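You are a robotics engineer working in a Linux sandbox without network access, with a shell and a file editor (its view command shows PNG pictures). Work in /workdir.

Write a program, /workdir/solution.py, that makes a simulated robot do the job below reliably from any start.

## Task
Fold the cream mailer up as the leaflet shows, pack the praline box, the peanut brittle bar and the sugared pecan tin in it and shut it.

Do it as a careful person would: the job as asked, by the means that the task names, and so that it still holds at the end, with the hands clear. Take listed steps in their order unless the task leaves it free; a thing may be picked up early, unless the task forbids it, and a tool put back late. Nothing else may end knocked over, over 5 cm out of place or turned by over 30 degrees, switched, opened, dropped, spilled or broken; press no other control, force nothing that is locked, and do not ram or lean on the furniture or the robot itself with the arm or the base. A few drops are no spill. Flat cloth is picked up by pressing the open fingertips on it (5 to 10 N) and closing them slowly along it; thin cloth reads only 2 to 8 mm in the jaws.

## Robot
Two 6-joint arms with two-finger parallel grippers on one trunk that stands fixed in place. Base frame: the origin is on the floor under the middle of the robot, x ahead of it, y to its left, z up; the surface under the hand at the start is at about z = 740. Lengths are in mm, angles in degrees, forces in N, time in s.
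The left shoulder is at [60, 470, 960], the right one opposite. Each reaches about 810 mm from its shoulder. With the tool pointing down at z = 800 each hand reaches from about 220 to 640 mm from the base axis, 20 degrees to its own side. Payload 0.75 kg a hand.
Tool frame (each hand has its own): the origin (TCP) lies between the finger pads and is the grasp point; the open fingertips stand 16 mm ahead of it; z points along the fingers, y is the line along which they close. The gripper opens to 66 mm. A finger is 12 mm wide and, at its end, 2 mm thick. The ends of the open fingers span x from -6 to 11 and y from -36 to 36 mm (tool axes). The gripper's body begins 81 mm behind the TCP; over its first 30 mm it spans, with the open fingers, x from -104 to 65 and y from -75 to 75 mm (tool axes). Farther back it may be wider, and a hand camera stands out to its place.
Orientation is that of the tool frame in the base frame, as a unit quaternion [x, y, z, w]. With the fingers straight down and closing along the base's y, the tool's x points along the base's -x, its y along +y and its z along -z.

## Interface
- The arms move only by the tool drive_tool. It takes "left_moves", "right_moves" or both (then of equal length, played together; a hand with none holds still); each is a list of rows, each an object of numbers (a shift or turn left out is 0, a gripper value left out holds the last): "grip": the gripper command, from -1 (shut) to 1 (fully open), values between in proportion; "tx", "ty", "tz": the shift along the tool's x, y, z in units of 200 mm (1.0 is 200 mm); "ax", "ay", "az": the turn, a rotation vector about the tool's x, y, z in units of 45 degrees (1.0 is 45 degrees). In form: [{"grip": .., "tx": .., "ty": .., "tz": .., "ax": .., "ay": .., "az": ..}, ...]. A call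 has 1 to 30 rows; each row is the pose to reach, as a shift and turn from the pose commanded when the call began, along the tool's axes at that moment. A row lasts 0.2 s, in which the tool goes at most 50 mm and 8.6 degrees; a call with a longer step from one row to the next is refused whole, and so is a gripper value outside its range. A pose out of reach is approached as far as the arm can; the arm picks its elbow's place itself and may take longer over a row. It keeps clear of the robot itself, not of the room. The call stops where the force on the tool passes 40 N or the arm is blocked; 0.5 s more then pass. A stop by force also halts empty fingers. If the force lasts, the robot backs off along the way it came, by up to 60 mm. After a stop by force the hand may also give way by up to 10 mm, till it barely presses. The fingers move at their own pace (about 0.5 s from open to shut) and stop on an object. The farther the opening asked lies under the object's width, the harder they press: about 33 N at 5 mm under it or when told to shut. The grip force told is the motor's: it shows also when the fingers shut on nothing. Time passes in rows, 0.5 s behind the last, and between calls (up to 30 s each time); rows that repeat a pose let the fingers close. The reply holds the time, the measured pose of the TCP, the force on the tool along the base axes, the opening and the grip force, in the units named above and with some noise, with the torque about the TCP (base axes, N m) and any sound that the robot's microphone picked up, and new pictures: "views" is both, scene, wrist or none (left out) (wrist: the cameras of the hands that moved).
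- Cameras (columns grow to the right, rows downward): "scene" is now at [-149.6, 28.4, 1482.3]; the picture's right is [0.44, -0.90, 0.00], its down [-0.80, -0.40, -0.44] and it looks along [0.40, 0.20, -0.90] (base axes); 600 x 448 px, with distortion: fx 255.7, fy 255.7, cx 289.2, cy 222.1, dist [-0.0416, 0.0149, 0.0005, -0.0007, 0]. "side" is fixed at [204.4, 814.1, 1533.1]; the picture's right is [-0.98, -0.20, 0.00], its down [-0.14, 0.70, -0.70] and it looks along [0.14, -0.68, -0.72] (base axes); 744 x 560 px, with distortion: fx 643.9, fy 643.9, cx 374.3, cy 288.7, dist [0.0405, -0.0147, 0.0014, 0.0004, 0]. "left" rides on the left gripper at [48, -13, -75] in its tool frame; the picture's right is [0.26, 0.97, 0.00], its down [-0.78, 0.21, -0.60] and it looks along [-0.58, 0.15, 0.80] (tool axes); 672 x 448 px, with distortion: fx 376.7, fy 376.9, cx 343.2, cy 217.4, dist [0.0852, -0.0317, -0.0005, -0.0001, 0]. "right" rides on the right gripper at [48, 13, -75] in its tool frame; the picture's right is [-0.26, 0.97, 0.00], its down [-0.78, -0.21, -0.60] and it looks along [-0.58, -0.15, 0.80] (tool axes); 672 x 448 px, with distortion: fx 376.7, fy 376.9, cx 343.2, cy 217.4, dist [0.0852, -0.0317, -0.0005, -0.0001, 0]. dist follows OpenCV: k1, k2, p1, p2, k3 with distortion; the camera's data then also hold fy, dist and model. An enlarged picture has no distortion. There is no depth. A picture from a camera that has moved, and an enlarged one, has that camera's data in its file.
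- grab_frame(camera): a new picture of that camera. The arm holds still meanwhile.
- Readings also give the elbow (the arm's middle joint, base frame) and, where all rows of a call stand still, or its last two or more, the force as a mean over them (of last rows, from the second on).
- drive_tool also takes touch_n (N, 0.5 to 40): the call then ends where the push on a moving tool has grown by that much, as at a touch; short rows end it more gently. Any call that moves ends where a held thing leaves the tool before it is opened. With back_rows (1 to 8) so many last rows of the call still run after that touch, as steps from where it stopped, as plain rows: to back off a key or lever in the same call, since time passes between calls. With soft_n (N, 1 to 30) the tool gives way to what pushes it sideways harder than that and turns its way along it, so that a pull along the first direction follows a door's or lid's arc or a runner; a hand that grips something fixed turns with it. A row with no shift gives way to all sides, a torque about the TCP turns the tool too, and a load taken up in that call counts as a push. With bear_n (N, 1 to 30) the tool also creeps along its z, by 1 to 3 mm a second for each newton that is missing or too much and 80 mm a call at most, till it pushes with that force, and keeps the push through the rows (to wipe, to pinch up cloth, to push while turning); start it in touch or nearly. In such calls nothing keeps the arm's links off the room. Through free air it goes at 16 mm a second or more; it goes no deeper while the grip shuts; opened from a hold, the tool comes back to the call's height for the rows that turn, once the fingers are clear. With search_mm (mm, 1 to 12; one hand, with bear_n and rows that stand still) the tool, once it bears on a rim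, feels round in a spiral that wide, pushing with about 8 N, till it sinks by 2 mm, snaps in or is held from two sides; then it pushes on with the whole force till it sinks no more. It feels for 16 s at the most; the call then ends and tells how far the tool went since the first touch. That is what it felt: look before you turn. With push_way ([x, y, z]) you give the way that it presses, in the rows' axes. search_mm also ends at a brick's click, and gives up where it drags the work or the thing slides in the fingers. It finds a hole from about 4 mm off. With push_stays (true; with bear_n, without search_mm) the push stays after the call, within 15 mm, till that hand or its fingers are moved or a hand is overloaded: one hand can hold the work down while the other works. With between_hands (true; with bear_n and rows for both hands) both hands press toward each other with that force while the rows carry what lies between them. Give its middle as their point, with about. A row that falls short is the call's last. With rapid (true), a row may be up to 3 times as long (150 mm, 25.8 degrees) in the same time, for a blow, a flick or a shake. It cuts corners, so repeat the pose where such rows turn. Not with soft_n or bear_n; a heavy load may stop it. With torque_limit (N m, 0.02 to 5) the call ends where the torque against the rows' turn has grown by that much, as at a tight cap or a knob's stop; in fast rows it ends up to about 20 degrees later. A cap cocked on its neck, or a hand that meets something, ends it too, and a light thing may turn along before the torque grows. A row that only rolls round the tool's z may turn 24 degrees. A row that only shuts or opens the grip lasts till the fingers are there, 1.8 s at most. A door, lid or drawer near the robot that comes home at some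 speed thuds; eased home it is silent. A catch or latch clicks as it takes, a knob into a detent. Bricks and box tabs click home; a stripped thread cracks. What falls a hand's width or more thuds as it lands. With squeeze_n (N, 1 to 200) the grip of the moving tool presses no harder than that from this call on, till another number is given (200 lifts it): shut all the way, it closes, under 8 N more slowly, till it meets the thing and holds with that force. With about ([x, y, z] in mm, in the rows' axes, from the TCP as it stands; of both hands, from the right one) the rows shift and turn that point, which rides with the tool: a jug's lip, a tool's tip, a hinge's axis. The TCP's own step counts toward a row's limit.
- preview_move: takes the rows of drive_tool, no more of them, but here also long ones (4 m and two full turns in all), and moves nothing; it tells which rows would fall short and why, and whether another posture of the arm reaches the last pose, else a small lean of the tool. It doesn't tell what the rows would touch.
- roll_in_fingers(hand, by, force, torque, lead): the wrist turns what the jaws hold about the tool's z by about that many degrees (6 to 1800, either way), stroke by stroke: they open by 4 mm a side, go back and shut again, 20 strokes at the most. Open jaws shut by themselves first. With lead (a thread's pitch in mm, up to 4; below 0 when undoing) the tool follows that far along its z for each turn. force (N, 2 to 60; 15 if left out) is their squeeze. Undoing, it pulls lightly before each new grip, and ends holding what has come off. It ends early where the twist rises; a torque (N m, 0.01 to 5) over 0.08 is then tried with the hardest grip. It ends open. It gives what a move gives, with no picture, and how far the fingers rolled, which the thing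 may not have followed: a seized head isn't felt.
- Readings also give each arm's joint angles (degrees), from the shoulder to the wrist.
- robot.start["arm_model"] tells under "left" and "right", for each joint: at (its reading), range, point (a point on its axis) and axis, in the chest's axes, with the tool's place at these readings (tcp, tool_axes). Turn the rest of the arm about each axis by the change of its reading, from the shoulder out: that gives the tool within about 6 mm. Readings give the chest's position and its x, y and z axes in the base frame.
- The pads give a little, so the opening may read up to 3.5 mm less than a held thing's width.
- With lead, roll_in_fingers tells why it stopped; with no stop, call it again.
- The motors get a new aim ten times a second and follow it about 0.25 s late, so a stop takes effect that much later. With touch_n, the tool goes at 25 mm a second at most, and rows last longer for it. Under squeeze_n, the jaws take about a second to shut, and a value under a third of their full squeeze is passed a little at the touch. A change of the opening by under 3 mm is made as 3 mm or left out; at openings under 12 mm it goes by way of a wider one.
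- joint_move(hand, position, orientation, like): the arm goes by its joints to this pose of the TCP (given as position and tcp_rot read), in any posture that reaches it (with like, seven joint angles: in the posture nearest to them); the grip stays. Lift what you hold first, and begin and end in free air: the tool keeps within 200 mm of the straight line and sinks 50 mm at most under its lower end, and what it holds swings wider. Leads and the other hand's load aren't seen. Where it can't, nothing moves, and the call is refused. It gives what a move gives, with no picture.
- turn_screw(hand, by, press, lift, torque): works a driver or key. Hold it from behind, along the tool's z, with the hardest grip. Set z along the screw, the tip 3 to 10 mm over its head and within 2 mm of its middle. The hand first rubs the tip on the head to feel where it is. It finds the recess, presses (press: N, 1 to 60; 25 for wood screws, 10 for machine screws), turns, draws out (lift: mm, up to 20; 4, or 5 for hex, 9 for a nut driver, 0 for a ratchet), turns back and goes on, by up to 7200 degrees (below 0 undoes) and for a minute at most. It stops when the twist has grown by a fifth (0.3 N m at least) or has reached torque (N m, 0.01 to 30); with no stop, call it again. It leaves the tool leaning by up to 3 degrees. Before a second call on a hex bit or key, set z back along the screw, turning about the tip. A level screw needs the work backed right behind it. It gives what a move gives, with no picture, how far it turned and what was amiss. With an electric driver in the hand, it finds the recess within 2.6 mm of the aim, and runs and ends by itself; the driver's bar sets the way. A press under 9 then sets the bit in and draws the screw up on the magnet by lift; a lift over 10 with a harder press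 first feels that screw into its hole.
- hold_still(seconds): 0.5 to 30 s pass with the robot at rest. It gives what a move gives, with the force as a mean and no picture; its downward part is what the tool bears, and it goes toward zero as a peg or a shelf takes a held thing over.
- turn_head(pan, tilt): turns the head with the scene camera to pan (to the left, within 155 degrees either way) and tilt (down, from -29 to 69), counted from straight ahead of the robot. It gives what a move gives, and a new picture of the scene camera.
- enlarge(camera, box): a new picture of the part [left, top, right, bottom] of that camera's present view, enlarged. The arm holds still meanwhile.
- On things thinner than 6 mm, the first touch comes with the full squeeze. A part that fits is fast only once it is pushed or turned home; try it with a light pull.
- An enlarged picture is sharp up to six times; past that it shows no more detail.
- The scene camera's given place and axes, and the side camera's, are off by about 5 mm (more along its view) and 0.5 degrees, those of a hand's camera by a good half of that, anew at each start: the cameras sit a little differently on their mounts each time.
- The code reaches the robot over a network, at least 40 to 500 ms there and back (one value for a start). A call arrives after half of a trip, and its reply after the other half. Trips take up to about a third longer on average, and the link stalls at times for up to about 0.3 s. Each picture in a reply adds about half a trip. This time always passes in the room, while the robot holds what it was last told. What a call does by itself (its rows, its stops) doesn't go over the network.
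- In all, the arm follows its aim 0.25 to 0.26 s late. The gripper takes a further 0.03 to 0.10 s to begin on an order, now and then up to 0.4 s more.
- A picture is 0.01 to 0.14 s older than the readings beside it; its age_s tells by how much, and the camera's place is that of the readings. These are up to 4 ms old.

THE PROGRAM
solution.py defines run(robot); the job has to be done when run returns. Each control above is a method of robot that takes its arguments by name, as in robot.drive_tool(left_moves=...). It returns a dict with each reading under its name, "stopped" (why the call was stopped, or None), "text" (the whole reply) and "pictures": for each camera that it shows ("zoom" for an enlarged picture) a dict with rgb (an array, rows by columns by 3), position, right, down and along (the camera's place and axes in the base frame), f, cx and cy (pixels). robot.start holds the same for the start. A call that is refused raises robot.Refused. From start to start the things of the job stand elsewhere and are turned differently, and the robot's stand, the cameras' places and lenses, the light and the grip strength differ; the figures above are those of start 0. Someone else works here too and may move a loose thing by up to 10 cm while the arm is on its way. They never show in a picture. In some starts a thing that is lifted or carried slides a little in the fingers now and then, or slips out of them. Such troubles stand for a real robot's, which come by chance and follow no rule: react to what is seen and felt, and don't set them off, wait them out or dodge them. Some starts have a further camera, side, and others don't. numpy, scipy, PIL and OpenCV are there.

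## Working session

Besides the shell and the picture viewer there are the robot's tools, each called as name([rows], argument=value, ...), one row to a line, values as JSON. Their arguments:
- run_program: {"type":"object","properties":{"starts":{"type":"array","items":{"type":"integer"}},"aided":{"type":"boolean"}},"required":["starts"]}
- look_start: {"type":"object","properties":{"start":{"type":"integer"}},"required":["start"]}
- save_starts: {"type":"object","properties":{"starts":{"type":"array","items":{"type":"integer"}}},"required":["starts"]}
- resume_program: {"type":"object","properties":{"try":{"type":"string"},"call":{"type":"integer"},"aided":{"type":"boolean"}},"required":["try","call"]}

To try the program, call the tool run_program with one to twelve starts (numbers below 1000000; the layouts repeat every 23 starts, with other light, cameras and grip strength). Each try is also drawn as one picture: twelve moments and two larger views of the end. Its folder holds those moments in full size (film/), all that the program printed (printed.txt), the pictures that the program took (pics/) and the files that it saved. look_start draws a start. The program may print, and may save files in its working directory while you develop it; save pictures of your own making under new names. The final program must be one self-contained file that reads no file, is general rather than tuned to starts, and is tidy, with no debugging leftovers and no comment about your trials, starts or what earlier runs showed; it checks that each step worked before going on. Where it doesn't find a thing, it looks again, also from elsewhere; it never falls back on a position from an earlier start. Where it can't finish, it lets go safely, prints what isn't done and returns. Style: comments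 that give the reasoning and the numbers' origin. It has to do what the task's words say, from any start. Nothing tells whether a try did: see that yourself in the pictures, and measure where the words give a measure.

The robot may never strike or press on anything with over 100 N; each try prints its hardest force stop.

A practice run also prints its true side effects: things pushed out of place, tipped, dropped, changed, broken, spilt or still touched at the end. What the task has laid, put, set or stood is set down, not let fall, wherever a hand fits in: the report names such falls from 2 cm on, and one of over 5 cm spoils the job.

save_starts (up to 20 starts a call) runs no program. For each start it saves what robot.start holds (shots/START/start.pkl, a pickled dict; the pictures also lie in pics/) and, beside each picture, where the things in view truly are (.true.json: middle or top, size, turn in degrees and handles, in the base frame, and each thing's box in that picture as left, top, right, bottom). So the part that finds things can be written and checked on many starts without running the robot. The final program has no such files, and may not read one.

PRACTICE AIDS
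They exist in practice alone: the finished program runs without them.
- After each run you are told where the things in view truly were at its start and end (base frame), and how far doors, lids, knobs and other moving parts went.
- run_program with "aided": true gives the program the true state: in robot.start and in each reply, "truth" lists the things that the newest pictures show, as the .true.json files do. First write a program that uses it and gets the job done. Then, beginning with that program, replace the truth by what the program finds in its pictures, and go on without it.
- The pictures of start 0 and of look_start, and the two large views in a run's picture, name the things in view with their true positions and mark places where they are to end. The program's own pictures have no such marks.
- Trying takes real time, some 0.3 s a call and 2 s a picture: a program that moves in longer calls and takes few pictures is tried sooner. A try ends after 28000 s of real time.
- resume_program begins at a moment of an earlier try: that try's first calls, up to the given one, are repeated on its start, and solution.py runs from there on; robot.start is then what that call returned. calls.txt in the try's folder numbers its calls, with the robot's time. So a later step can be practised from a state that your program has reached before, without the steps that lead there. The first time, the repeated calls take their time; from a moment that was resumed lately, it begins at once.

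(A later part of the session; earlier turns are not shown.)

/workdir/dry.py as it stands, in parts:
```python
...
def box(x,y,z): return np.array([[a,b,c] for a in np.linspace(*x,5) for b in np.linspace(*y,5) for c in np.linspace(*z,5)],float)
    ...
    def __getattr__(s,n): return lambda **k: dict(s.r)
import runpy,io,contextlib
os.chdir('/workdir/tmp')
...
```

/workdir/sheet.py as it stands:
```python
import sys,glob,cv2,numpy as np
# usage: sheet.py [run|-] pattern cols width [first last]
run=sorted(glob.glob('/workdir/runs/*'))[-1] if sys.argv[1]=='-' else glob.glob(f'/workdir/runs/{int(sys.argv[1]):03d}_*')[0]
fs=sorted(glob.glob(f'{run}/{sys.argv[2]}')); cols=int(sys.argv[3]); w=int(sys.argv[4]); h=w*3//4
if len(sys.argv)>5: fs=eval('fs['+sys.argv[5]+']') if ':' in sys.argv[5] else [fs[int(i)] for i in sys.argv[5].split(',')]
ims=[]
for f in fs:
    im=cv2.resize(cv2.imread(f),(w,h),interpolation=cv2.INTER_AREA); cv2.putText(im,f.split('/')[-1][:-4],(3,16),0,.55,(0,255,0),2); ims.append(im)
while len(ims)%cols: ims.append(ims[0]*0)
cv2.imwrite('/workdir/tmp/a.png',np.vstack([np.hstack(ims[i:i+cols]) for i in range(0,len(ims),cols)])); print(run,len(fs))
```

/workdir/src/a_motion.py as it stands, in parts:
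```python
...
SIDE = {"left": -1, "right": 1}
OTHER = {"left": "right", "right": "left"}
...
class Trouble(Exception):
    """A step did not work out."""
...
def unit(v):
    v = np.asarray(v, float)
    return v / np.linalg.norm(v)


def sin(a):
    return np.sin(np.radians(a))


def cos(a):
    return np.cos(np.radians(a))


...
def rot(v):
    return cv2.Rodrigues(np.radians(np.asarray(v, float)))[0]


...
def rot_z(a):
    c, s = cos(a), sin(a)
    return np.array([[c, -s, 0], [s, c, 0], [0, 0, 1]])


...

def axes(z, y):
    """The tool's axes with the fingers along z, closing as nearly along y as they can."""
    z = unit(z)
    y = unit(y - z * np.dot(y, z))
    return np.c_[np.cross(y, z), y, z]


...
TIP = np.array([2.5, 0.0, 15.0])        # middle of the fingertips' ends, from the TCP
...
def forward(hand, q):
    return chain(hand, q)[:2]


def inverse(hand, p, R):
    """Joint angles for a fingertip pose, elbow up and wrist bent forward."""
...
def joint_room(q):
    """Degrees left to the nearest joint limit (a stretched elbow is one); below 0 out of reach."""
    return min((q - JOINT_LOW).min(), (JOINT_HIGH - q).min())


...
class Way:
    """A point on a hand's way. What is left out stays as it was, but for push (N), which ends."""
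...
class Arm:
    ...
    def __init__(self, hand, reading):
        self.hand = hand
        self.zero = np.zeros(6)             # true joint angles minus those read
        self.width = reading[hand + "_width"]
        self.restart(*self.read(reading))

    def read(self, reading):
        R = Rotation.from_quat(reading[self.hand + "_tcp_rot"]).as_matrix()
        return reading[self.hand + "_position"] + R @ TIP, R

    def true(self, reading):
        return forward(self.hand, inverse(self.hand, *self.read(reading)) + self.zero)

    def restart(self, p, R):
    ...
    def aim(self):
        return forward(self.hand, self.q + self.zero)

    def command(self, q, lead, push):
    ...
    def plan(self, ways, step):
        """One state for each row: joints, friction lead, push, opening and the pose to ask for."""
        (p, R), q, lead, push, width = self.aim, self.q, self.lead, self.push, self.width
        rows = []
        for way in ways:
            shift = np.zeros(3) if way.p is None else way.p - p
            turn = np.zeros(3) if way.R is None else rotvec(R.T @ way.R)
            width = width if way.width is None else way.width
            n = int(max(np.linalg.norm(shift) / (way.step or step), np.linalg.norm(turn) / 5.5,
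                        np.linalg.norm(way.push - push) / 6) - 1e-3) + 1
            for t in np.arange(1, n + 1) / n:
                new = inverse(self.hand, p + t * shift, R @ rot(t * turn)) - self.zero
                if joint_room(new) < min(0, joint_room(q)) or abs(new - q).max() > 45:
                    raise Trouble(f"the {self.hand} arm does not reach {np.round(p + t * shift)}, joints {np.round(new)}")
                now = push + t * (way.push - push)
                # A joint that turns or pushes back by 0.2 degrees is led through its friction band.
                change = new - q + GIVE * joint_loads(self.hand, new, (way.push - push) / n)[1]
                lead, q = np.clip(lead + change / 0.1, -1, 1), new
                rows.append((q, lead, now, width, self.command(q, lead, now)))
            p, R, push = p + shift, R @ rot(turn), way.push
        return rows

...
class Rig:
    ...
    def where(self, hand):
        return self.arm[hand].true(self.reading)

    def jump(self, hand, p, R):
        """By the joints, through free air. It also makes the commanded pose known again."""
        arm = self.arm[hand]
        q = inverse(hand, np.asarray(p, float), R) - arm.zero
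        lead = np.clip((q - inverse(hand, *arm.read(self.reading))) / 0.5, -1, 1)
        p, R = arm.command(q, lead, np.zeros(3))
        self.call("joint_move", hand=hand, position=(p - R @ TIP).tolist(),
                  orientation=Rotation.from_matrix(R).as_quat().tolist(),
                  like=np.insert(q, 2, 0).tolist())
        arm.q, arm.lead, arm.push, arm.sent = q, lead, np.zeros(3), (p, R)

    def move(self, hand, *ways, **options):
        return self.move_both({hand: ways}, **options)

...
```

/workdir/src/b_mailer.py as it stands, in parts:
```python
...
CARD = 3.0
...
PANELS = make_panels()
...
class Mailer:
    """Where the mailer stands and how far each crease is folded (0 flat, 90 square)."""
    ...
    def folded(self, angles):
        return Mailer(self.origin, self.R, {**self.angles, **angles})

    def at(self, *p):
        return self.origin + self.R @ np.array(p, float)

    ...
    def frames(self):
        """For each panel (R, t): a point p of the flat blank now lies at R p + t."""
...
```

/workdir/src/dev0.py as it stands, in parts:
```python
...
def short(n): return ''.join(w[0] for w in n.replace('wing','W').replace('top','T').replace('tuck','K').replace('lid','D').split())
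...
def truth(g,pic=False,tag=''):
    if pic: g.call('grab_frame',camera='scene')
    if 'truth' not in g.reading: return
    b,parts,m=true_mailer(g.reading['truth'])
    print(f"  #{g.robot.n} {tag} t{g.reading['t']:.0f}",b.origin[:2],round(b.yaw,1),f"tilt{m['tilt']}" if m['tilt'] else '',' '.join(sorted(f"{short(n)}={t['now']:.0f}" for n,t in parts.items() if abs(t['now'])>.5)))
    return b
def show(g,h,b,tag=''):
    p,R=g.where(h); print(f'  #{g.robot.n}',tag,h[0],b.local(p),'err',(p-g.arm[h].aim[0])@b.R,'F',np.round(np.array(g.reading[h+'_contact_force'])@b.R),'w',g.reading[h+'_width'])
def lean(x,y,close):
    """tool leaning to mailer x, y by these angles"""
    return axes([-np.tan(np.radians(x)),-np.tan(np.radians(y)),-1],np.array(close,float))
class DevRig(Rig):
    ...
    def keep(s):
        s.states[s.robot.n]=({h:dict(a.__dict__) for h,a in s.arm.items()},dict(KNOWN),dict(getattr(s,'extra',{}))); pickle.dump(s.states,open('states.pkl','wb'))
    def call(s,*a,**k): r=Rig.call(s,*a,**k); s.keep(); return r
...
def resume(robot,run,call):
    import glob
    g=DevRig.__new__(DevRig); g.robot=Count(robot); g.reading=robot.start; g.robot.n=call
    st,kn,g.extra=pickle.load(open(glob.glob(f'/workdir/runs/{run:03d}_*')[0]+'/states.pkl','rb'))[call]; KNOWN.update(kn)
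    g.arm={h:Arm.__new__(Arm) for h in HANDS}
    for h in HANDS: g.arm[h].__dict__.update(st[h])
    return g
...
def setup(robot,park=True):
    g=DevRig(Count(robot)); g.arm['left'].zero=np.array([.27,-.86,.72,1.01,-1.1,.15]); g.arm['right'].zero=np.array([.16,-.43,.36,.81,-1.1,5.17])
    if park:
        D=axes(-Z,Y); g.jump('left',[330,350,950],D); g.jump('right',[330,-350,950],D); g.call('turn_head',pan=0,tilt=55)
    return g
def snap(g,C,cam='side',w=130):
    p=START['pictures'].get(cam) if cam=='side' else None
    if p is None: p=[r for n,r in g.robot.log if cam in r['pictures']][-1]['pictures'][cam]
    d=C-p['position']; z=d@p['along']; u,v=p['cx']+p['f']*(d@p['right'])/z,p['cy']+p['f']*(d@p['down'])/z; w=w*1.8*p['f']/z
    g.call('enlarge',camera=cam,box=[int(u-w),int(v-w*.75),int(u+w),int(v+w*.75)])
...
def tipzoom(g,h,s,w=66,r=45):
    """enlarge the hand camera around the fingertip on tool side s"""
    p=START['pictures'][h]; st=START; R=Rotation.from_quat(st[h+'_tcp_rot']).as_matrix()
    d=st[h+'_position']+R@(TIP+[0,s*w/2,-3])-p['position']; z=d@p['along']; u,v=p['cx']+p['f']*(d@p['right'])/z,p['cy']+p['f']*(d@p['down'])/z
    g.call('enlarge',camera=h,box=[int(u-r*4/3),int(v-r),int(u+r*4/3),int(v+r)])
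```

run_program(starts=[4], aided=true)

```text
start 4: the program ran to its end; ended at 163 s after 98 calls; force stops 0; side effects: gift box right side is still touched; picture: runs/019_start4/film.png
truly, at the start (base frame, mm): cream mailer middle [353.0, -24.0, 741.0], turned -94.0 degrees; praline box middle [559.0, 249.0, 748.0], turned 8.0 degrees; cream mailer inside top [357.0, -25.0, 743.0], turned -94.0 degrees; peanut brittle bar middle [391.0, -324.0, 748.0], turned 33.0 degrees; sugared pecan tin middle [629.0, -235.0, 748.0], turned 49.0 degrees; cream mailer right outer wall middle [345.0, -149.0, 741.0], turned to -0.0 degrees (shut 90.0, open 0.0); cream mailer right wall top middle [343.0, -184.0, 741.0], turned to -0.0 degrees (shut 90.0, open 0.0); cream mailer right front ear middle [273.0, -128.0, 741.0], turned to -0.0 degrees (shut 90.0, open 0.0); cream mailer right inner wall middle [341.0, -218.0, 741.0], turned to -0.0 degrees (shut 90.0, open 0.0); cream mailer right back ear middle [420.0, -138.0, 741.0], turned to 0.0 degrees (shut 90.0, open 0.0); cream mailer left front ear middle [287.0, 89.0, 741.0], turned to -0.0 degrees (shut 90.0, open 0.0); cream mailer front wall middle [278.0, -20.0, 741.0], turned to -0.0 degrees (shut 90.0, open 0.0); cream mailer left outer wall middle [361.0, 100.0, 741.0], turned to -0.0 degrees (shut 90.0, open 0.0); cream mailer left wall top middle [363.0, 135.0, 741.0], turned to -0.0 degrees (shut 90.0, open 0.0); cream mailer back wall middle [429.0, -29.0, 741.0], turned to -0.0 degrees (shut 90.0, open 0.0); cream mailer left inner wall middle [366.0, 169.0, 741.0], turned to -0.0 degrees (shut 90.0, open 0.0)
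truly, at the end (base frame, mm): cream mailer middle [363.0, -28.0, 742.0], turned -97.0 degrees; praline box middle [559.0, 249.0, 748.0], turned 8.0 degrees; cream mailer inside top [367.0, -29.0, 743.0], turned -97.0 degrees; peanut brittle bar middle [391.0, -324.0, 748.0], turned 33.0 degrees; sugared pecan tin middle [629.0, -235.0, 748.0], turned 49.0 degrees; cream mailer right outer wall middle [348.0, -152.0, 741.0], turned to -0.0 degrees (shut 90.0, open 0.0); cream mailer right wall top middle [343.0, -187.0, 741.0], turned to 0.2 degrees (shut 90.0, open 0.0); cream mailer right inner wall middle [339.0, -221.0, 742.0], turned to -0.0 degrees (shut 90.0, open 0.0); cream mailer right back ear middle [423.0, -146.0, 742.0], turned to 1.4 degrees (shut 90.0, open 0.0); cream mailer right front ear middle [276.0, -127.0, 742.0], turned to 1.4 degrees (shut 90.0, open 0.0); cream mailer left outer wall middle [375.0, 68.0, 773.0], turned to 83.9 degrees (shut 90.0, open 0.0); cream mailer left wall top middle [376.0, 71.0, 808.0], turned to 1.2 degrees (shut 90.0, open 0.0); cream mailer left back ear middle [450.0, 71.0, 742.0], turned to 0.0 degrees (shut 90.0, open 0.0); cream mailer left front ear middle [303.0, 89.0, 742.0], turned to 0.1 degrees (shut 90.0, open 0.0); cream mailer left inner wall middle [376.0, 74.0, 842.0], turned to 1.2 degrees (shut 90.0, open 0.0); cream mailer right lid wing middle [497.0, -150.0, 742.0], turned to 1.2 degrees (shut 90.0, open 0.0)
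truly, parts that move: cream mailer right outer wall turns from 90 (shut) to 0 (open) degrees: -0 at the start, -0 to 1.5 on the way, -0 at the end; cream mailer right wall top turns from 90 (shut) to 0 (open) degrees: -0 at the start, -0 to 0.2 on the way, 0.2 at the end; cream mailer right front ear turns from 90 (shut) to 0 (open) degrees: -0 at the start, -0 to 1.4 on the way, 1.4 at the end; cream mailer right inner wall turns from 90 (shut) to 0 (open) degrees: -0 at the start, -0 to -0 on the way, -0 at the end; cream mailer right back ear turns from 90 (shut) to 0 (open) degrees: 0 at the start, 0 to 1.4 on the way, 1.4 at the end; cream mailer left front ear turns from 90 (shut) to 0 (open) degrees: -0 at the start, -0 to 0.1 on the way, 0.1 at the end; cream mailer front wall turns from 90 (shut) to 0 (open) degrees: -0 at the start, -0 to -0 on the way, 0 at the end; cream mailer left outer wall turns from 90 (shut) to 0 (open) degrees: -0 at the start, -0 to 142.1 on the way, 83.9 at the end
54.5 -22.3] -93.8  
6 [-222.    22.2    4.7] [-5. -1. -4.]  #20  t22 [354.5 -22.4] -93.8  lo=2
back [-227.3   22.7    1.6] [ 4.  4. -3.]  #22  t23 [354.9 -23. ] -94.3  lo=1
in [-221.3   21.8    0.5] [-6. -7.  1.]  #24  t25 [354.9 -23. ] -94.3  lo=1
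2 [-220.5   22.6    2.3] [-3.  2. -4.]  #26  t26 [355.  -23.4] -94.5  lT=1 lo=2
6 [-220.3   22.8    5.7] [-4.  0. -5.]  #28  t28 [355.  -23.5] -94.4  lT=1 li=1 lo=2
10 [-219.8   22.6    9.8] [-4. -1. -3.]  #30  t29 [355.  -23.6] -94.5  lT=3 li=3 lo=2
16 [-219.4   22.7   15.4] [-3. -1. -4.]  #32  t31 [355.  -23.6] -94.5  lT=4 li=3 lo=4
24 [-217.7   22.6   24.1] [-0.  6. -3.]  #34  t34 [355.  -23.6] -94.5  lT=6 li=5 lo=6
34 [-212.3   21.8   34.3] [ 2.  6. -3.]  #36  t37 [355.  -23.6] -94.5  lT=8 li=7 lo=10
42 [-207.3   21.5   42.7] [ 1.  4. -2.]  #38  t39 [355.  -23.6] -94.5  lT=9 li=8 lo=14
under [-192.6   22.3   38.8] [-0. -1.  2.]  #41  t41 [355.  -23.6] -94.5  lT=9 li=8 lo=16
  #45 85 t45 [355.  -23.6] -94.4  lT=1 li=1 lo=78
  #48 rel t49 [355.  -23.6] -94.5  lT=1 li=1 lo=36
  #57 under t57 [355.3 -23.2] -94.6  lT=1 li=1 lo=36
  #60 push 85 0s t60 [355.4 -23.4] -94.7 tilt1 lT=1 li=1 lo=80 rbe=1 rfe=1 ro=1
  #60  l [-101.    24.    50.8] err [-2.3  2.   0.2] F [-5. -6.  1.] w 0.0
  #63    released t62 [355.3 -23.1] -94.6  lT=1 li=1 lo=39 rbe=1 rfe=1
  #67 push 85 15s t81 [355.6 -24.1] -94.7 tilt1 lT=1 li=1 lo=81 rbe=1 rfe=1 ro=2
  #67  l [-99.2  24.7  51.4] err [-0.4  2.7  0.7] F [-3. -3.  2.] w 0.0
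  #70    released t84 [355.6 -23.6] -94.7  lT=1 li=1 lo=45 rbe=1 rfe=1
  #73 push 120 0s t87 [355.6 -23.5] -94.7  lT=1 li=1 lo=115 rbe=1 rfe=1
  #73  l [-74.   24.5  45.7] err [-1.9  2.5 -0. ] F [-5. -5.  3.] w 0.0
  #76    released t91 [355.5 -23.6] -94.7  lT=1 li=1 lo=56 rW=1 rbe=1 rfe=1
  #79 push 150 0s t95 [355.9 -23.9] -94.8  lT=1 li=1 lo=141 rbe=1 rfe=1
  #79  l [-57.9  25.2  33.1] err [-2.8  3.2  3.3] F [-11.  -7.  10.] w 0.0
  #82    released t99 [356.1 -24. ] -94.9  lT=1 li=1 lo=71 rW=1 rbe=1 rfe=1
  #86 push 150 15s t119 [357.8 -25. ] -95.5  lT=1 li=1 lo=141 rbe=1 rfe=1
  #86  l [-55.9  25.8  33.5] err [-0.8  3.8  3.7] F [-9. -4.  9.] w 0.0
  #89    released t123 [357.7 -25. ] -95.4  lT=1 li=1 lo=84 rW=1 rbe=1 rfe=1
  #92 push 165 0s t128 [363.2 -28.2] -97.1  lT=1 li=1 lo=142 rbe=1 rfe=1
  #92  l [-53.   30.6  31.8] err [-2.8  8.6 12.7] F [-15. -10.  19.] w 0.0
  #95    released t132 [363.4 -28.3] -97.2  lT=1 li=1 lo=84 rW=1 rbe=1 rfe=1
  #98 30s t163 [363.4 -28.1] -97.2  lT=1 li=1 lo=84 rW=1 rbe=1 rfe=1
```

```bash
cd /workdir
cat > exp/e11.py <<'E'
def run(robot):
    g=resume(robot,19,98); b=truth(g,True); M=b.R; W=b.at; z=4.5; w=0
    def P(x,zz,ln,w=0,s=1,**k):
        R=M@lean(-ln,0,-X); return Way(W(x,0,zz)+R[:,1]*w/2*s*np.sign(R[:,1]@M[:,0]),R,w,**k)
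    A=lambda a,r,ln=45,**k: P(-93.3-r*cos(a)-2*sin(a),z+1.5+r*sin(a)-2*cos(a),ln,**k)
    g.move('left',P(-150,40,45))
    for a,t in ((143,30),(143,60)):
        g.move('left',*[A(x,50,45,step=10) for x in range(80,a,20)],A(a,50,45,step=5))
        for i in range(t//30): g.call('hold_still',seconds=30)
        truth(g,True,f'push {a} {t}s'); show(g,'left',b)
        g.move('left',*[A(x,50,45,step=8) for x in range(a-20,70,-20)],P(-150,40,45,step=10)); b=truth(g,True,'   released'); M=b.R; W=b.at
    # roll over with the leading finger
    g.move('left',P(-130,112,35))
    def Q(t,r=48): return -91-r*cos(90+t)-3*sin(90+t), z+65+r*sin(90+t)-3*cos(90+t)
    for t in (0,30,60,90):
        g.move('left',P(*Q(t),35-t/6,step=6)); truth(g,True,f'roll {t}')
    g.move('left',P(*Q(90),5,60,-1,step=6)); truth(g,True,'open'); snap(g,W(-80,0,40),w=110)
    g.move('left',P(-42,z+45,0,58,-1,step=5)); truth(g,True,'down'); snap(g,W(-80,0,40),w=110)
    g.move('left',P(-52,z+30,0,46,-1,step=5)); truth(g,True,'down'); snap(g,W(-80,0,40),w=110)
    for w in (36,26,18,12,4):
        g.move('left',Way(W(-96+max(w,10)/2,0,z+25),width=w,step=2),Way(),Way()); truth(g,True,f'w{w}'); show(g,'left',b)
    snap(g,W(-80,0,40),w=110)
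    g.move('left',Way(width=40),Way(),Way(),Way(W(-90,0,120)),Way(W(-200,0,150))); truth(g,True,'off'); snap(g,W(-80,0,40),w=110)
E
cat src/a_motion.py src/b_mailer.py src/dev0.py exp/e11.py > solution.py; python3 -c "import ast;ast.parse(open('solution.py').read())"; tail -3 runs/019*/calls.txt
```

```text
96 132.5 s enlarge
97 163.1 s hold_still
98 163.2 s grab_frame
```

resume_program(try="019_start4", call=98, aided=true)

```text
start 4: the program ran to its end; ended at 300 s after 64 calls; force stops 0; side effects: gift box right side is still touched; picture: runs/020_start4/film.png
truly, at the start (base frame, mm): cream mailer middle [353.0, -24.0, 741.0], turned -94.0 degrees; praline box middle [559.0, 249.0, 748.0], turned 8.0 degrees; cream mailer inside top [357.0, -25.0, 743.0], turned -94.0 degrees; peanut brittle bar middle [391.0, -324.0, 748.0], turned 33.0 degrees; sugared pecan tin middle [629.0, -235.0, 748.0], turned 49.0 degrees; cream mailer right outer wall middle [345.0, -149.0, 741.0], turned to -0.0 degrees (shut 90.0, open 0.0); cream mailer right wall top middle [343.0, -184.0, 741.0], turned to -0.0 degrees (shut 90.0, open 0.0); cream mailer right front ear middle [273.0, -128.0, 741.0], turned to -0.0 degrees (shut 90.0, open 0.0); cream mailer right inner wall middle [341.0, -218.0, 741.0], turned to -0.0 degrees (shut 90.0, open 0.0); cream mailer right back ear middle [420.0, -138.0, 741.0], turned to 0.0 degrees (shut 90.0, open 0.0); cream mailer left front ear middle [287.0, 89.0, 741.0], turned to -0.0 degrees (shut 90.0, open 0.0); cream mailer front wall middle [278.0, -20.0, 741.0], turned to -0.0 degrees (shut 90.0, open 0.0); cream mailer left outer wall middle [361.0, 100.0, 741.0], turned to -0.0 degrees (shut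 90.0, open 0.0); cream mailer left wall top middle [363.0, 135.0, 741.0], turned to -0.0 degrees (shut 90.0, open 0.0); cream mailer back wall middle [429.0, -29.0, 741.0], turned to -0.0 degrees (shut 90.0, open 0.0); cream mailer left inner wall middle [366.0, 169.0, 741.0], turned to -0.0 degrees (shut 90.0, open 0.0)
truly, at the end (base frame, mm): cream mailer middle [364.0, -29.0, 742.0], turned -98.0 degrees; praline box middle [559.0, 249.0, 748.0], turned 8.0 degrees; cream mailer inside top [368.0, -29.0, 743.0], turned -98.0 degrees; peanut brittle bar middle [391.0, -324.0, 748.0], turned 33.0 degrees; sugared pecan tin middle [629.0, -235.0, 748.0], turned 49.0 degrees; cream mailer right outer wall middle [348.0, -153.0, 741.0], turned to -0.0 degrees (shut 90.0, open 0.0); cream mailer right wall top middle [343.0, -187.0, 741.0], turned to 0.2 degrees (shut 90.0, open 0.0); cream mailer right inner wall middle [339.0, -221.0, 742.0], turned to -0.0 degrees (shut 90.0, open 0.0); cream mailer right back ear middle [423.0, -147.0, 742.0], turned to 1.3 degrees (shut 90.0, open 0.0); cream mailer right front ear middle [277.0, -127.0, 742.0], turned to 1.3 degrees (shut 90.0, open 0.0); cream mailer left inner wall middle [378.0, 73.0, 842.0], turned to 1.0 degrees (shut 90.0, open 0.0); cream mailer left wall top middle [378.0, 71.0, 808.0], turned to 1.1 degrees (shut 90.0, open 0.0); cream mailer right lid wing middle [498.0, -152.0, 742.0], turned to 1.1 degrees (shut 90.0, open 0.0); cream mailer back wall middle [439.0, -39.0, 742.0], turned to 0.0 degrees (shut 90.0, open 0.0); cream mailer front wall middle [290.0, -19.0, 742.0], turned to 0.0 degrees (shut 90.0, open 0.0); cream mailer left outer wall middle [377.0, 67.0, 773.0], turned to 83.9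 degrees (shut 90.0, open 0.0)
truly, parts that move: cream mailer right outer wall turns from 90 (shut) to 0 (open) degrees: -0 at the start, -0 to 1.5 on the way, -0 at the end; cream mailer right wall top turns from 90 (shut) to 0 (open) degrees: -0 at the start, -0 to 0.2 on the way, 0.2 at the end; cream mailer right front ear turns from 90 (shut) to 0 (open) degrees: -0 at the start, -0 to 1.4 on the way, 1.3 at the end; cream mailer right inner wall turns from 90 (shut) to 0 (open) degrees: -0 at the start, -0 to -0 on the way, -0 at the end; cream mailer right back ear turns from 90 (shut) to 0 (open) degrees: 0 at the start, 0 to 1.4 on the way, 1.3 at the end; cream mailer left front ear turns from 90 (shut) to 0 (open) degrees: -0 at the start, -0 to 0.1 on the way, 0.1 at the end; cream mailer front wall turns from 90 (shut) to 0 (open) degrees: -0 at the start, -0 to -0 on the way, 0 at the end; cream mailer left outer wall turns from 90 (shut) to 0 (open) degrees: -0 at the start, -0 to 142.1 on the way, 83.9 at the end
  #99  t163 [363.4 -28.1] -97.2  lT=1 li=1 lo=84 rW=1 rbe=1 rfe=1
  #105 push 143 30s t198 [363.4 -28.3] -97.2  lT=1 li=1 lo=140 rbe=1 rfe=1
  #105  l [-54.6   1.9  38. ] err [-0.   1.9  0.3] F [-4. -2.  3.] w 0.0
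  #108    released t202 [363.4 -28.3] -97.2  lT=1 li=1 lo=84 rW=1 rbe=1 rfe=1
  #113 push 143 60s t267 [364.5 -28.9] -97.6  lT=1 li=1 lo=141 rbe=1 rfe=1
  #113  l [-54.4   2.3  37. ] err [ 0.1  2.3 -0.7] F [-5. -3.  4.] w 0.0
  #116    released t271 [364.7 -28.9] -97.6  lT=1 li=1 lo=84 rW=1 rbe=1 rfe=1
  #121 roll 0 t274 [364.6 -28.9] -97.6  lT=1 li=1 lo=90 rW=1 rbe=1 rfe=1
  #124 roll 30 t276 [364.6 -28.8] -97.6  lT=1 li=1 lo=102 rW=1 rbe=1 rfe=1
  #127 roll 60 t278 [364.5 -28.8] -97.6  lT=1 li=1 lo=115 rbe=1 rfe=1
  #130 roll 90 t280 [364.5 -28.9] -97.6  lT=1 li=1 lo=126 rbe=1 rfe=1
  #133 open t282 [364.5 -29. ] -97.6  lT=2 li=2 lo=126 rbe=1 rfe=1
  #137 down t284 [364.5 -28.8] -97.6  lT=2 li=2 lo=140 rbe=1 rfe=1
  #141 down t286 [364.4 -28.9] -97.6  lT=2 li=1 lo=141 rbe=1 rfe=1
  #145 w36 t288 [364.5 -28.9] -97.6  lT=1 li=1 lo=140 rbe=1 rfe=1
  #145  l [-74.8   2.   36.5] err [3.2 2.  7. ] F [1. 0. 8.] w 35.5
  #148 w26 t290 [364.4 -29. ] -97.6  lT=1 li=1 lo=135 rbe=1 rfe=1
  #148  l [-82.6   0.8  30.4] err [0.4 0.8 0.9] F [ 6.  5. -1.] w 25.5
  #151 w18 t292 [364.4 -28.9] -97.6  lT=1 li=1 lo=123 rbe=1 rfe=1
  #151  l [-87.9   1.5  30. ] err [-0.9  1.5  0.5] F [ 6.  6. -2.] w 17.4
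  #154 w12 t294 [364.4 -28.9] -97.6  lT=2 li=2 lo=118 rbe=1 rfe=1
  #154  l [-88.6   0.8  31.3] err [1.4 0.8 1.8] F [ 7.  6. -2.] w 12.6
  #157 w4 t295 [364.5 -28.9] -97.6  lT=2 li=2 lo=118 rbe=1 rfe=1
  #157  l [-89.2   0.6  31.5] err [1.8 0.6 2. ] F [ 7.  6. -1.] w 5.2
  #161 off t299 [364.5 -28.8] -97.7  lT=1 li=1 lo=84 rW=1 rbe=1 rfe=1
```

```bash
cd /workdir; cat $(ls -d runs/* | tail -1)/printed.txt | head -12; python3 sheet.py - 'pics/*zoom.png' 3 400
```

```text
  #99  t163 [363.4 -28.1] -97.2  lT=1 li=1 lo=84 rW=1 rbe=1 rfe=1
  #105 push 143 30s t198 [363.4 -28.3] -97.2  lT=1 li=1 lo=140 rbe=1 rfe=1
  #105  l [-54.6   1.9  38. ] err [-0.   1.9  0.3] F [-4. -2.  3.] w 0.0
  #108    released t202 [363.4 -28.3] -97.2  lT=1 li=1 lo=84 rW=1 rbe=1 rfe=1
  #113 push 143 60s t267 [364.5 -28.9] -97.6  lT=1 li=1 lo=141 rbe=1 rfe=1
  #113  l [-54.4   2.3  37. ] err [ 0.1  2.3 -0.7] F [-5. -3.  4.] w 0.0
  #116    released t271 [364.7 -28.9] -97.6  lT=1 li=1 lo=84 rW=1 rbe=1 rfe=1
  #121 roll 0 t274 [364.6 -28.9] -97.6  lT=1 li=1 lo=90 rW=1 rbe=1 rfe=1
  #124 roll 30 t276 [364.6 -28.8] -97.6  lT=1 li=1 lo=102 rW=1 rbe=1 rfe=1
  #127 roll 60 t278 [364.5 -28.8] -97.6  lT=1 li=1 lo=115 rbe=1 rfe=1
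  #130 roll 90 t280 [364.5 -28.9] -97.6  lT=1 li=1 lo=126 rbe=1 rfe=1
  #133 open t282 [364.5 -29. ] -97.6  lT=2 li=2 lo=126 rbe=1 rfe=1
/workdir/runs/020_start4 5
```

View /workdir/tmp/a.png

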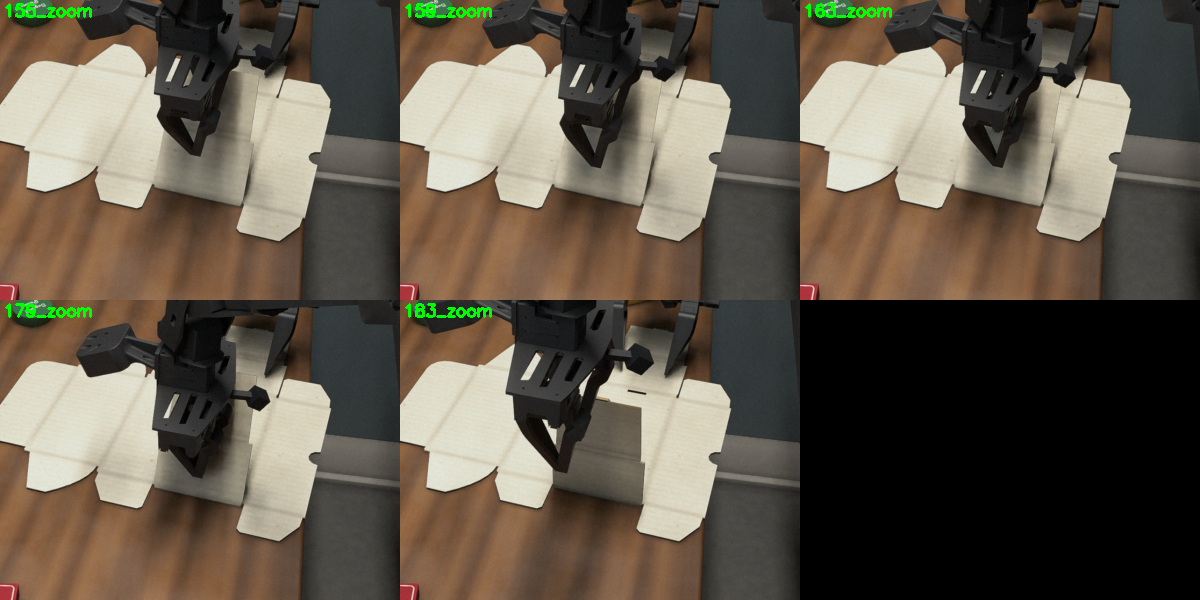

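```bash
cd /workdir
cat > exp/top.py <<'E'
import pickle,json,sys,cv2,numpy as np
def top(p,s=0.45,x0=120,x1=860,y0=-620,y1=620,z=740):
    xs=np.arange(x1,x0,-1/s); ys=np.arange(y1,y0,-1/s); P=np.stack(np.meshgrid(xs,ys,indexing='ij')+(np.full((len(xs),len(ys)),z),),-1)
    d=P-p['position']; c=np.stack([d@p['right'],d@p['down'],d@p['along']],-1)
    uv=cv2.projectPoints(c.reshape(-1,3),np.zeros(3),np.zeros(3),np.array([[p['f'],0,p['cx']],[0,p.get('fy',p['f']),p['cy']],[0,0,1]]),np.array(p.get('dist',[0]*5),float))[0].reshape(len(xs),len(ys),2).astype('f')
    im=cv2.remap(p['rgb'][...,::-1].copy(),uv[...,0],uv[...,1],cv2.INTER_CUBIC)
    for x in (180,600,700): cv2.line(im,(0,int((x1-x)*s)),(30,int((x1-x)*s)),(0,255,0)); cv2.line(im,(len(ys)//2-8,int((x1-x)*s)),(len(ys)//2+8,int((x1-x)*s)),(0,0,255))
    return im
ims=[]
for n in eval(sys.argv[1]):
    st=pickle.load(open(f'shots/{n}/start.pkl','rb')); im=top(st['pictures'][sys.argv[2]],float(sys.argv[3])); cv2.putText(im,str(n),(35,18),0,.7,(0,255,0),2); ims.append(im)
c=int(sys.argv[4])
while len(ims)%c: ims.append(ims[0]*0)
cv2.imwrite('tmp/a.png',np.vstack([np.hstack(ims[i:i+c]) for i in range(0,len(ims),c)]))
E
python3 exp/top.py 'range(23)' scene 0.3 4
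```

```text
(no output)
```

View /workdir/tmp/a.png

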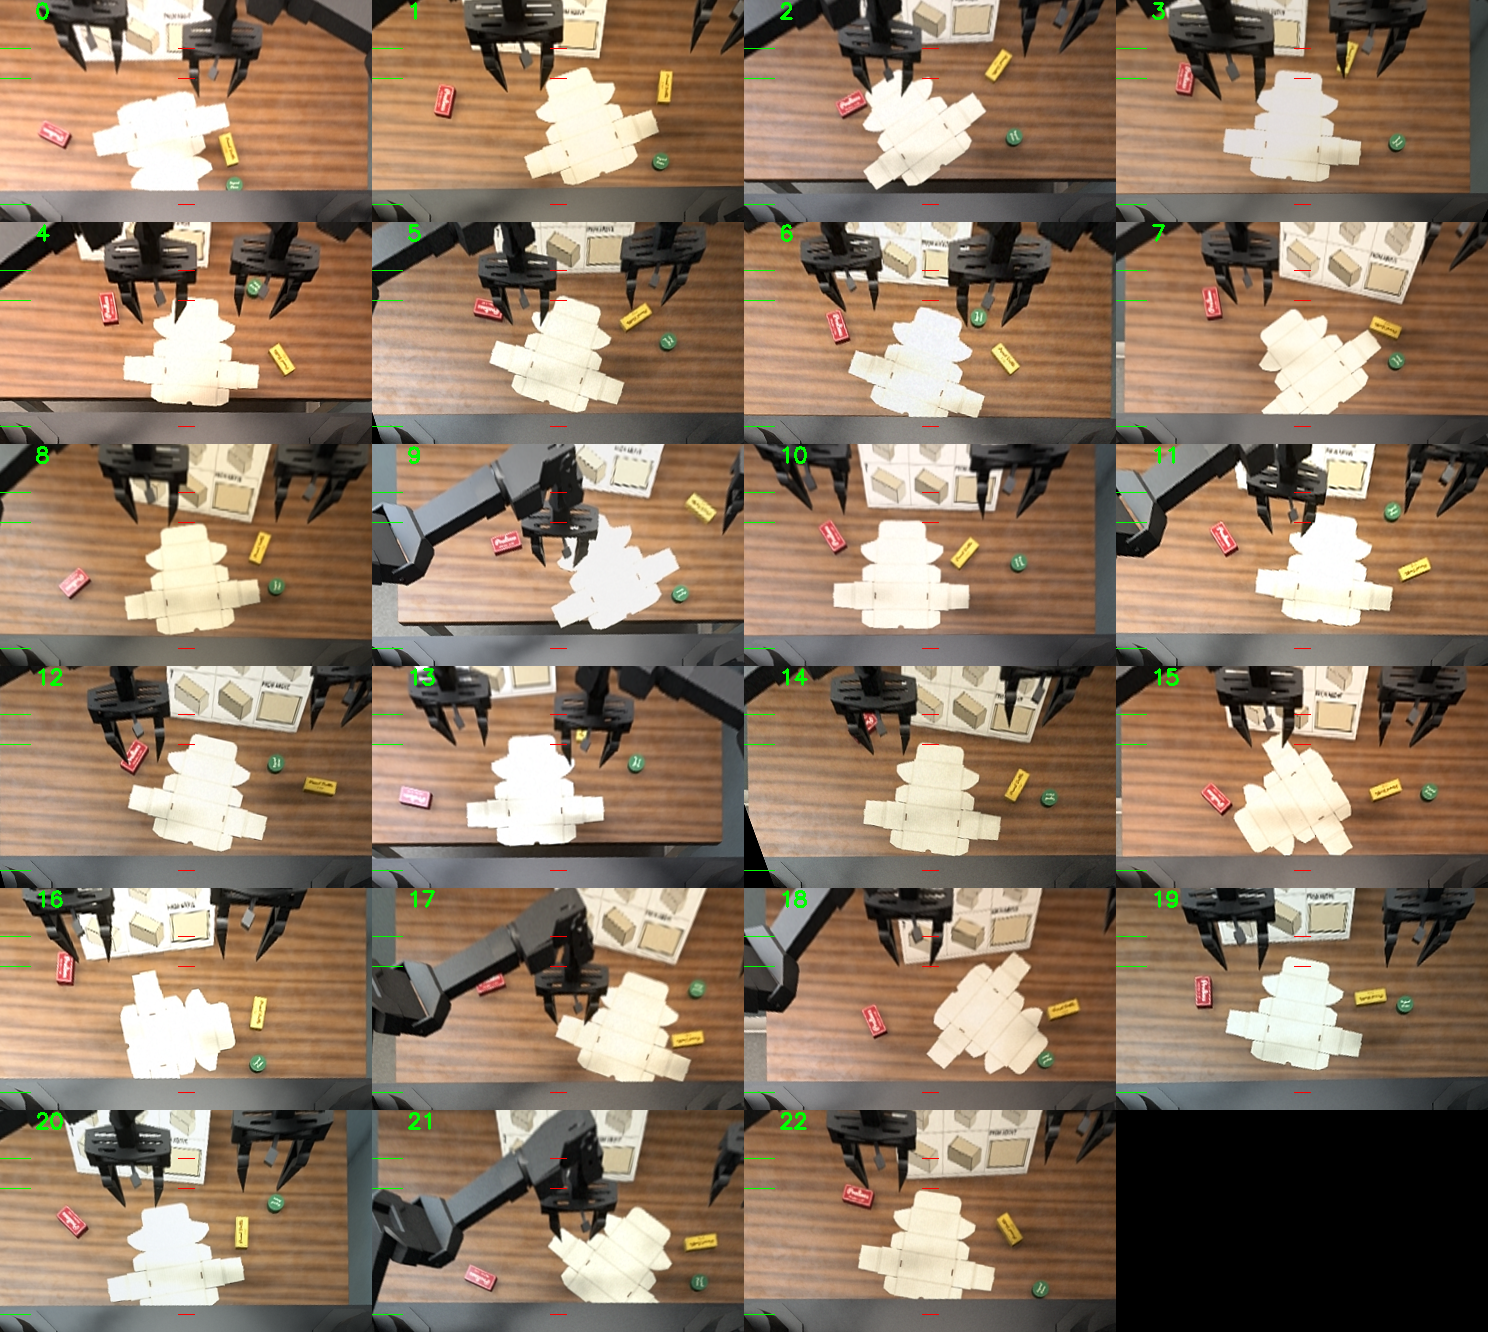

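```bash
cd /workdir
python3 - <<'E'
s=open('src/a_motion.py').read()
s=s.replace('''def axes(z, y):
    """The tool's axes with the fingers along z, closing as nearly along y as they can."""
    z = unit(z)
    y = unit(y - z * np.dot(y, z))
    return np.c_[np.cross(y, z), y, z]
''','''def axes(z, y, camera=None):
    """The tool's axes with the fingers along z, closing as nearly along y as they can.

    Of the two ways to do so, that with the hand camera toward `camera` is taken.
    """
    z = unit(z)
    y = unit(y - z * np.dot(y, z))
    if camera is not None and np.cross(y, z) @ camera < 0:
        y = -y
    return np.c_[np.cross(y, z), y, z]
''')
s=s.replace("""        self.zero = np.zeros(6)             # true joint angles minus those read
""","""        self.zero = np.zeros(6)             # true joint angles minus those read
        self.shift = np.zeros(3)            # what is then still missing to the true fingertips
""")
s=s.replace("""        return forward(self.hand, inverse(self.hand, *self.read(reading)) + self.zero)
""","""        return self.pose(inverse(self.hand, *self.read(reading)))

    def pose(self, q):
        p, R = forward(self.hand, q + self.zero)
        return p + self.shift, R

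    def joints(self, p, R):
        return inverse(self.hand, p - self.shift, R) - self.zero
""")
s=s.replace("        return forward(self.hand, self.q + self.zero)\n","        return self.pose(self.q)\n")
s=s.replace("new = inverse(self.hand, p + t * shift, R @ rot(t * turn)) - self.zero","new = self.joints(p + t * shift, R @ rot(t * turn))")
s=s.replace("q = inverse(hand, np.asarray(p, float), R) - arm.zero","q = arm.joints(np.asarray(p, float), R)")
open('src/a_motion.py','w').write(s)
s=open('src/dev0.py').read()
s=s.replace("    if park:\n","    g.arm['left'].shift=-4.4*Z; g.arm['right'].shift=-5.2*Z\n    if park:\n")
open('src/dev0.py','w').write(s)
E
cat > src/chk.py <<'E'
def _box(x,y,z,n=5): return np.array([[a,b,c] for a in np.linspace(*x,n) for b in np.linspace(*y,9) for c in np.linspace(*z,n)],float)
def hand_parts(w):
    P={'rail':_box((-19,19),(-75,75),(-106,-79)),'body':_box((-37,28),(-30,30),(-140,-90)),'dummy':_box((-112,-37),(-22,22),(-140,-100)),'wrist':_box((-26,28),(-28,28),(-225,-140)),'cam':_box((38,65),(-25,25),(-97,-72))}
    P={k:v-TIP for k,v in P.items()}
    for s in (-1,1):
        P[f'f{s:+d}']=np.array([[a*(5.5+.32*min(d,68)),s*(w/2+(1-c)*.1*d+c*(2+.42*min(d,68))),-d] for d in np.arange(0,95,3) for a in np.linspace(-1,1,7) for c in (0,.5,1)])
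    return P
def near(h,p,R,w,b=None,other=None,lim=6,skip=()):
    out=[]; F=b.frames() if b is not None else {}
    for k,v in hand_parts(w).items():
        P=v@R.T+p
        d=P[:,2].min()-740
        if d<lim and k[0]!='f': out.append(f'{k}/table {d:.0f}')
        d=np.maximum(P[:,0]-180,P[:,2]-833).min()
        if d<12: out.append(f'{k}/stand {d:.0f}')
        for n,(A,t) in F.items():
            if n in skip: continue
            L=(P-t)@A; dz=abs(L[:,2]-1.5)-1.5; m=dz<lim
            if not m.any(): continue
            o=PANELS[n][3].astype('f'); e=np.array([-cv2.pointPolygonTest(o,(float(x),float(y)),True) for x,y,_ in L[m]])
            dd=np.where(e<0,dz[m],np.hypot(e,np.maximum(dz[m],0))); 
            if dd.min()<lim:
                ins=(dd<1.5); out.append(f'{k}/{short(n)} {dd.min():.0f}'+(f'(in {-e[ins].min():.0f})' if ins.any() and e[ins].min()<0 else ''))
        if other is not None:
            from scipy.spatial import cKDTree
            for k2,v2 in hand_parts(other[2]).items():
                d=cKDTree(v2@other[1].T+other[0]).query(P)[0].min()
                if d<16: out.append(f'{k}/other {k2} {d:.0f}')
    q=inverse(h,p,R); return f'q{np.round(q).astype(int)} room {joint_room(q):.0f} '+', '.join(out)
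E
cat > src/c_skills.py <<'E'


def leaning(side, out, back):
    """Direction of fingers whose wrist leans to the hand's own side and toward the lid."""
    return unit([-side * np.tan(np.radians(out)), -np.tan(np.radians(back)), -1])


class Job(DevRig):

    def way(self, p, R=None, width=None, push=(0, 0, 0), step=None):
        """A Way given in the mailer's frame."""
        M = self.box.R
        return Way(self.box.at(*p), None if R is None else M @ R, width, M @ np.array(push, float), step)

    def finger_way(self, p, R, width, other, **more):
        """The same for one finger's tip; the second finger lies toward `other` from it."""
        return self.way(p + R[:, 1] * np.sign(R[:, 1] @ other) * width / 2, R, width, **more)

    def feel_down(self, hand):
        """Sinks till the fingers rest on something; gives their place."""
        arm = self.arm[hand]
        for depth in (12, 4, 4):
            self.move(hand, Way(arm.aim[0] - depth * Z, step=3))
            p = self.where(hand)[0]
            if p[2] - arm.aim[0][2] > 2:
                return p
        raise Trouble(f"the {hand} hand feels nothing under it")

    def press(self, hand, p, R, width, force):
        self.move(hand, self.way(p + 45 * Z, R, width), self.way(p + 8 * Z))
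        self.move(hand, Way(self.feel_down(hand), push=-force * Z))

    def lift_off(self, hand, height):
        p = self.where(hand)[0]
        self.move(hand, Way(p + 2 * Z), Way(p + height * Z))

    def drag(self, hand, goal):
        """Slides the flat blank to `goal` under two pressed fingertips."""
        spot, R = np.array([0, 20, CARD]), axes(leaning(0, 0, -12), X, -Y)
        self.press(hand, spot, R, 66, 7)
        p, R = self.where(hand)
        turn = goal.R @ self.box.R.T
        end = goal.origin + turn @ (p - self.box.origin)
        drag = 3 * unit(end - p)
        self.move(hand, Way(end, turn @ R, push=drag - 7 * Z, step=8), Way(push=-7 * Z))
        self.lift_off(hand, 60)

    def fold_front(self, hand):
        s, holder = SIDE[hand], OTHER[hand]
        self.press(holder, np.array([-s * 10, 63, CARD]), axes(leaning(-s, 35, 0), Y, s * X), 66, 24)
        R = axes(leaning(s, 0, -8), Y, -s * X)
        tip = lambda x, angle, r, R=R, **more: self.finger_way(
            np.array([s * x, -44 - r * cos(angle), r * sin(angle)]), R, 66, Y, **more)
        self.move(hand, self.finger_way(np.array([s * 25, -112, 50]), R, 66, Y), self.finger_way(np.array([s * 25, -112, 8]), R, 66, Y))
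        self.look('hold')
        z = self.feel_down(hand)[2] - tip(25, 0, 68).p[2]
        print('z', z)
        self.arm[hand].shift[2] -= z
        self.move(hand, tip(25, 0, 68, push=-2 * Z), tip(25, 0, 62.3, push=-2 * Z, step=2), tip(25, 0, 62.3, push=[0, 7, -3]))
        show(self, hand, self.box); tipzoom(self, hand, np.sign(R[1, 1]) * -1)
        for part in ((1, 2, 3, 4, 6), (9, 12, 16), (20, 25, 30, 35, 40)):
            self.move(hand, *[tip(25, a, 62.3, push=[0, 7 * cos(a), -7 * sin(a)]) for a in part])
            show(self, hand, self.box); self.look(part[-1], False); tipzoom(self, hand, np.sign(R[1, 1]) * -1)
        if self.box.angles['front'] < 20:
            raise Trouble('scoop')
        R = axes(leaning(s, 25, -15), Y, -s * X)
        self.move(hand, tip(40, 75, 50, R, step=6), *[tip(50, a, 50, R, step=6) for a in (90, 105, 120, 132, 143)])
        show(self, hand, self.box); self.look('over')
        self.call('hold_still', seconds=8)
        snap(self, self.box.at(0, 0, 40), w=130)
        self.move(hand, *[tip(50, a, 50, R, step=10) for a in (125, 105, 85, 70)], self.finger_way(np.array([s * 70, -70, 110]), R, 66, Y))
        self.look('released')

    def look(self, tag='', pic=True):
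        self.box = truth(self, pic, tag)
        self.extra = {'box': (self.box.origin, self.box.R, self.box.angles)}
        self.keep()


def begin(robot, run=None, call=None):
    g = resume(robot, run, call) if run else setup(robot)
    g.__class__ = Job
    if run:
        g.box = Mailer(*g.extra['box'])
    else:
        g.look(pic=False)
    return g
E
cat > exp/e12.py <<'E'
def run(robot):
    g=begin(robot)
    g.drag('right',Mailer([410,0,740],rot_z(-90))); g.look('dragged')
    g.fold_front('left')
E
cat > mk.sh <<'E'
#!/bin/bash
cd /workdir; cat src/a_motion.py src/b_mailer.py src/dev0.py src/chk.py src/c_skills.py exp/$1.py > solution.py
E
chmod +x mk.sh; ./mk.sh e12; sed -i "s/^        return dict(s.r)\n    def preview/XX/" dry.py; python3 dry.py 2>&1 | tail -3
```

```text
  File "/workdir/solution.py", line 511, in fold_front
    raise Trouble('scoop')
<run_path>.Trouble: scoop
```

```bash
cd /workdir; python3 - <<'E'
s=open('src/c_skills.py').read()
s=s.replace("""        if self.box.angles['front'] < 20:
            raise Trouble('scoop')
""","""        self.expect(self.box.angles['front'] > 20, 'scoop')
""")
s=s.replace("""    def look(self, tag='', pic=True):
        self.box = truth(self, pic, tag)
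""","""    def expect(self, ok, what):
        if not ok and not DRY:
            raise Trouble(what)

    def near(self, hand, tag='', **angles):
        if DRY:
            a, o = self.arm[hand], self.arm[OTHER[hand]]
            print('near', tag, hand[0], near(hand, *a.aim, a.width, self.box.folded({k.replace('_', ' '): v for k, v in angles.items()}), (*o.aim, o.width)), file=sys.stderr)

    def look(self, tag='', pic=True):
        if not DRY or not hasattr(self, 'box'):
            self.box = truth(self, pic, tag)
""")
s=s.replace("""        self.lift_off(hand, 60)
""","""        self.lift_off(hand, 60)
        self.box = goal
""")
s=s.replace("""            if p[2] - arm.aim[0][2] > 2:
                return p""","""            if DRY:
                return p + 4 * Z
            if p[2] - arm.aim[0][2] > 2:
                return p""")
s=s.replace("        self.arm[hand].shift[2] -= z\n","        self.arm[hand].shift[2] -= 0 if DRY else z\n")
s=s.replace("        show(self, hand, self.box); self.look('over')\n","        show(self, hand, self.box); self.look('over'); self.near(hand, 'over', front=141)\n")
s=s.replace("        show(self, hand, self.box); tipzoom(self, hand, np.sign(R[1, 1]) * -1)\n        for","        show(self, hand, self.box); tipzoom(self, hand, np.sign(R[1, 1]) * -1); self.near(hand, 'edge')\n        for")
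open('src/c_skills.py','w').write(s)
s=open('src/dev0.py').read()
s=s.replace("import pickle\n","import pickle,os,sys\nDRY=os.environ.get('DRY')\n",1)
open('src/dev0.py','w').write(s)
s=open('dry.py').read()
s=s.replace("import runpy,io","os.environ['DRY']='1'\nimport runpy,io")
open('dry.py','w').write(s)
E
./mk.sh e12; python3 dry.py 2>&1 | tail
```

```text
near edge l q[ 61  46  78  -9  52 156] room 16 f+1/f 0
near over l q[ 45  38  92  18  24 123] room 16 f+1/f -1(in 17)
dry ok
```

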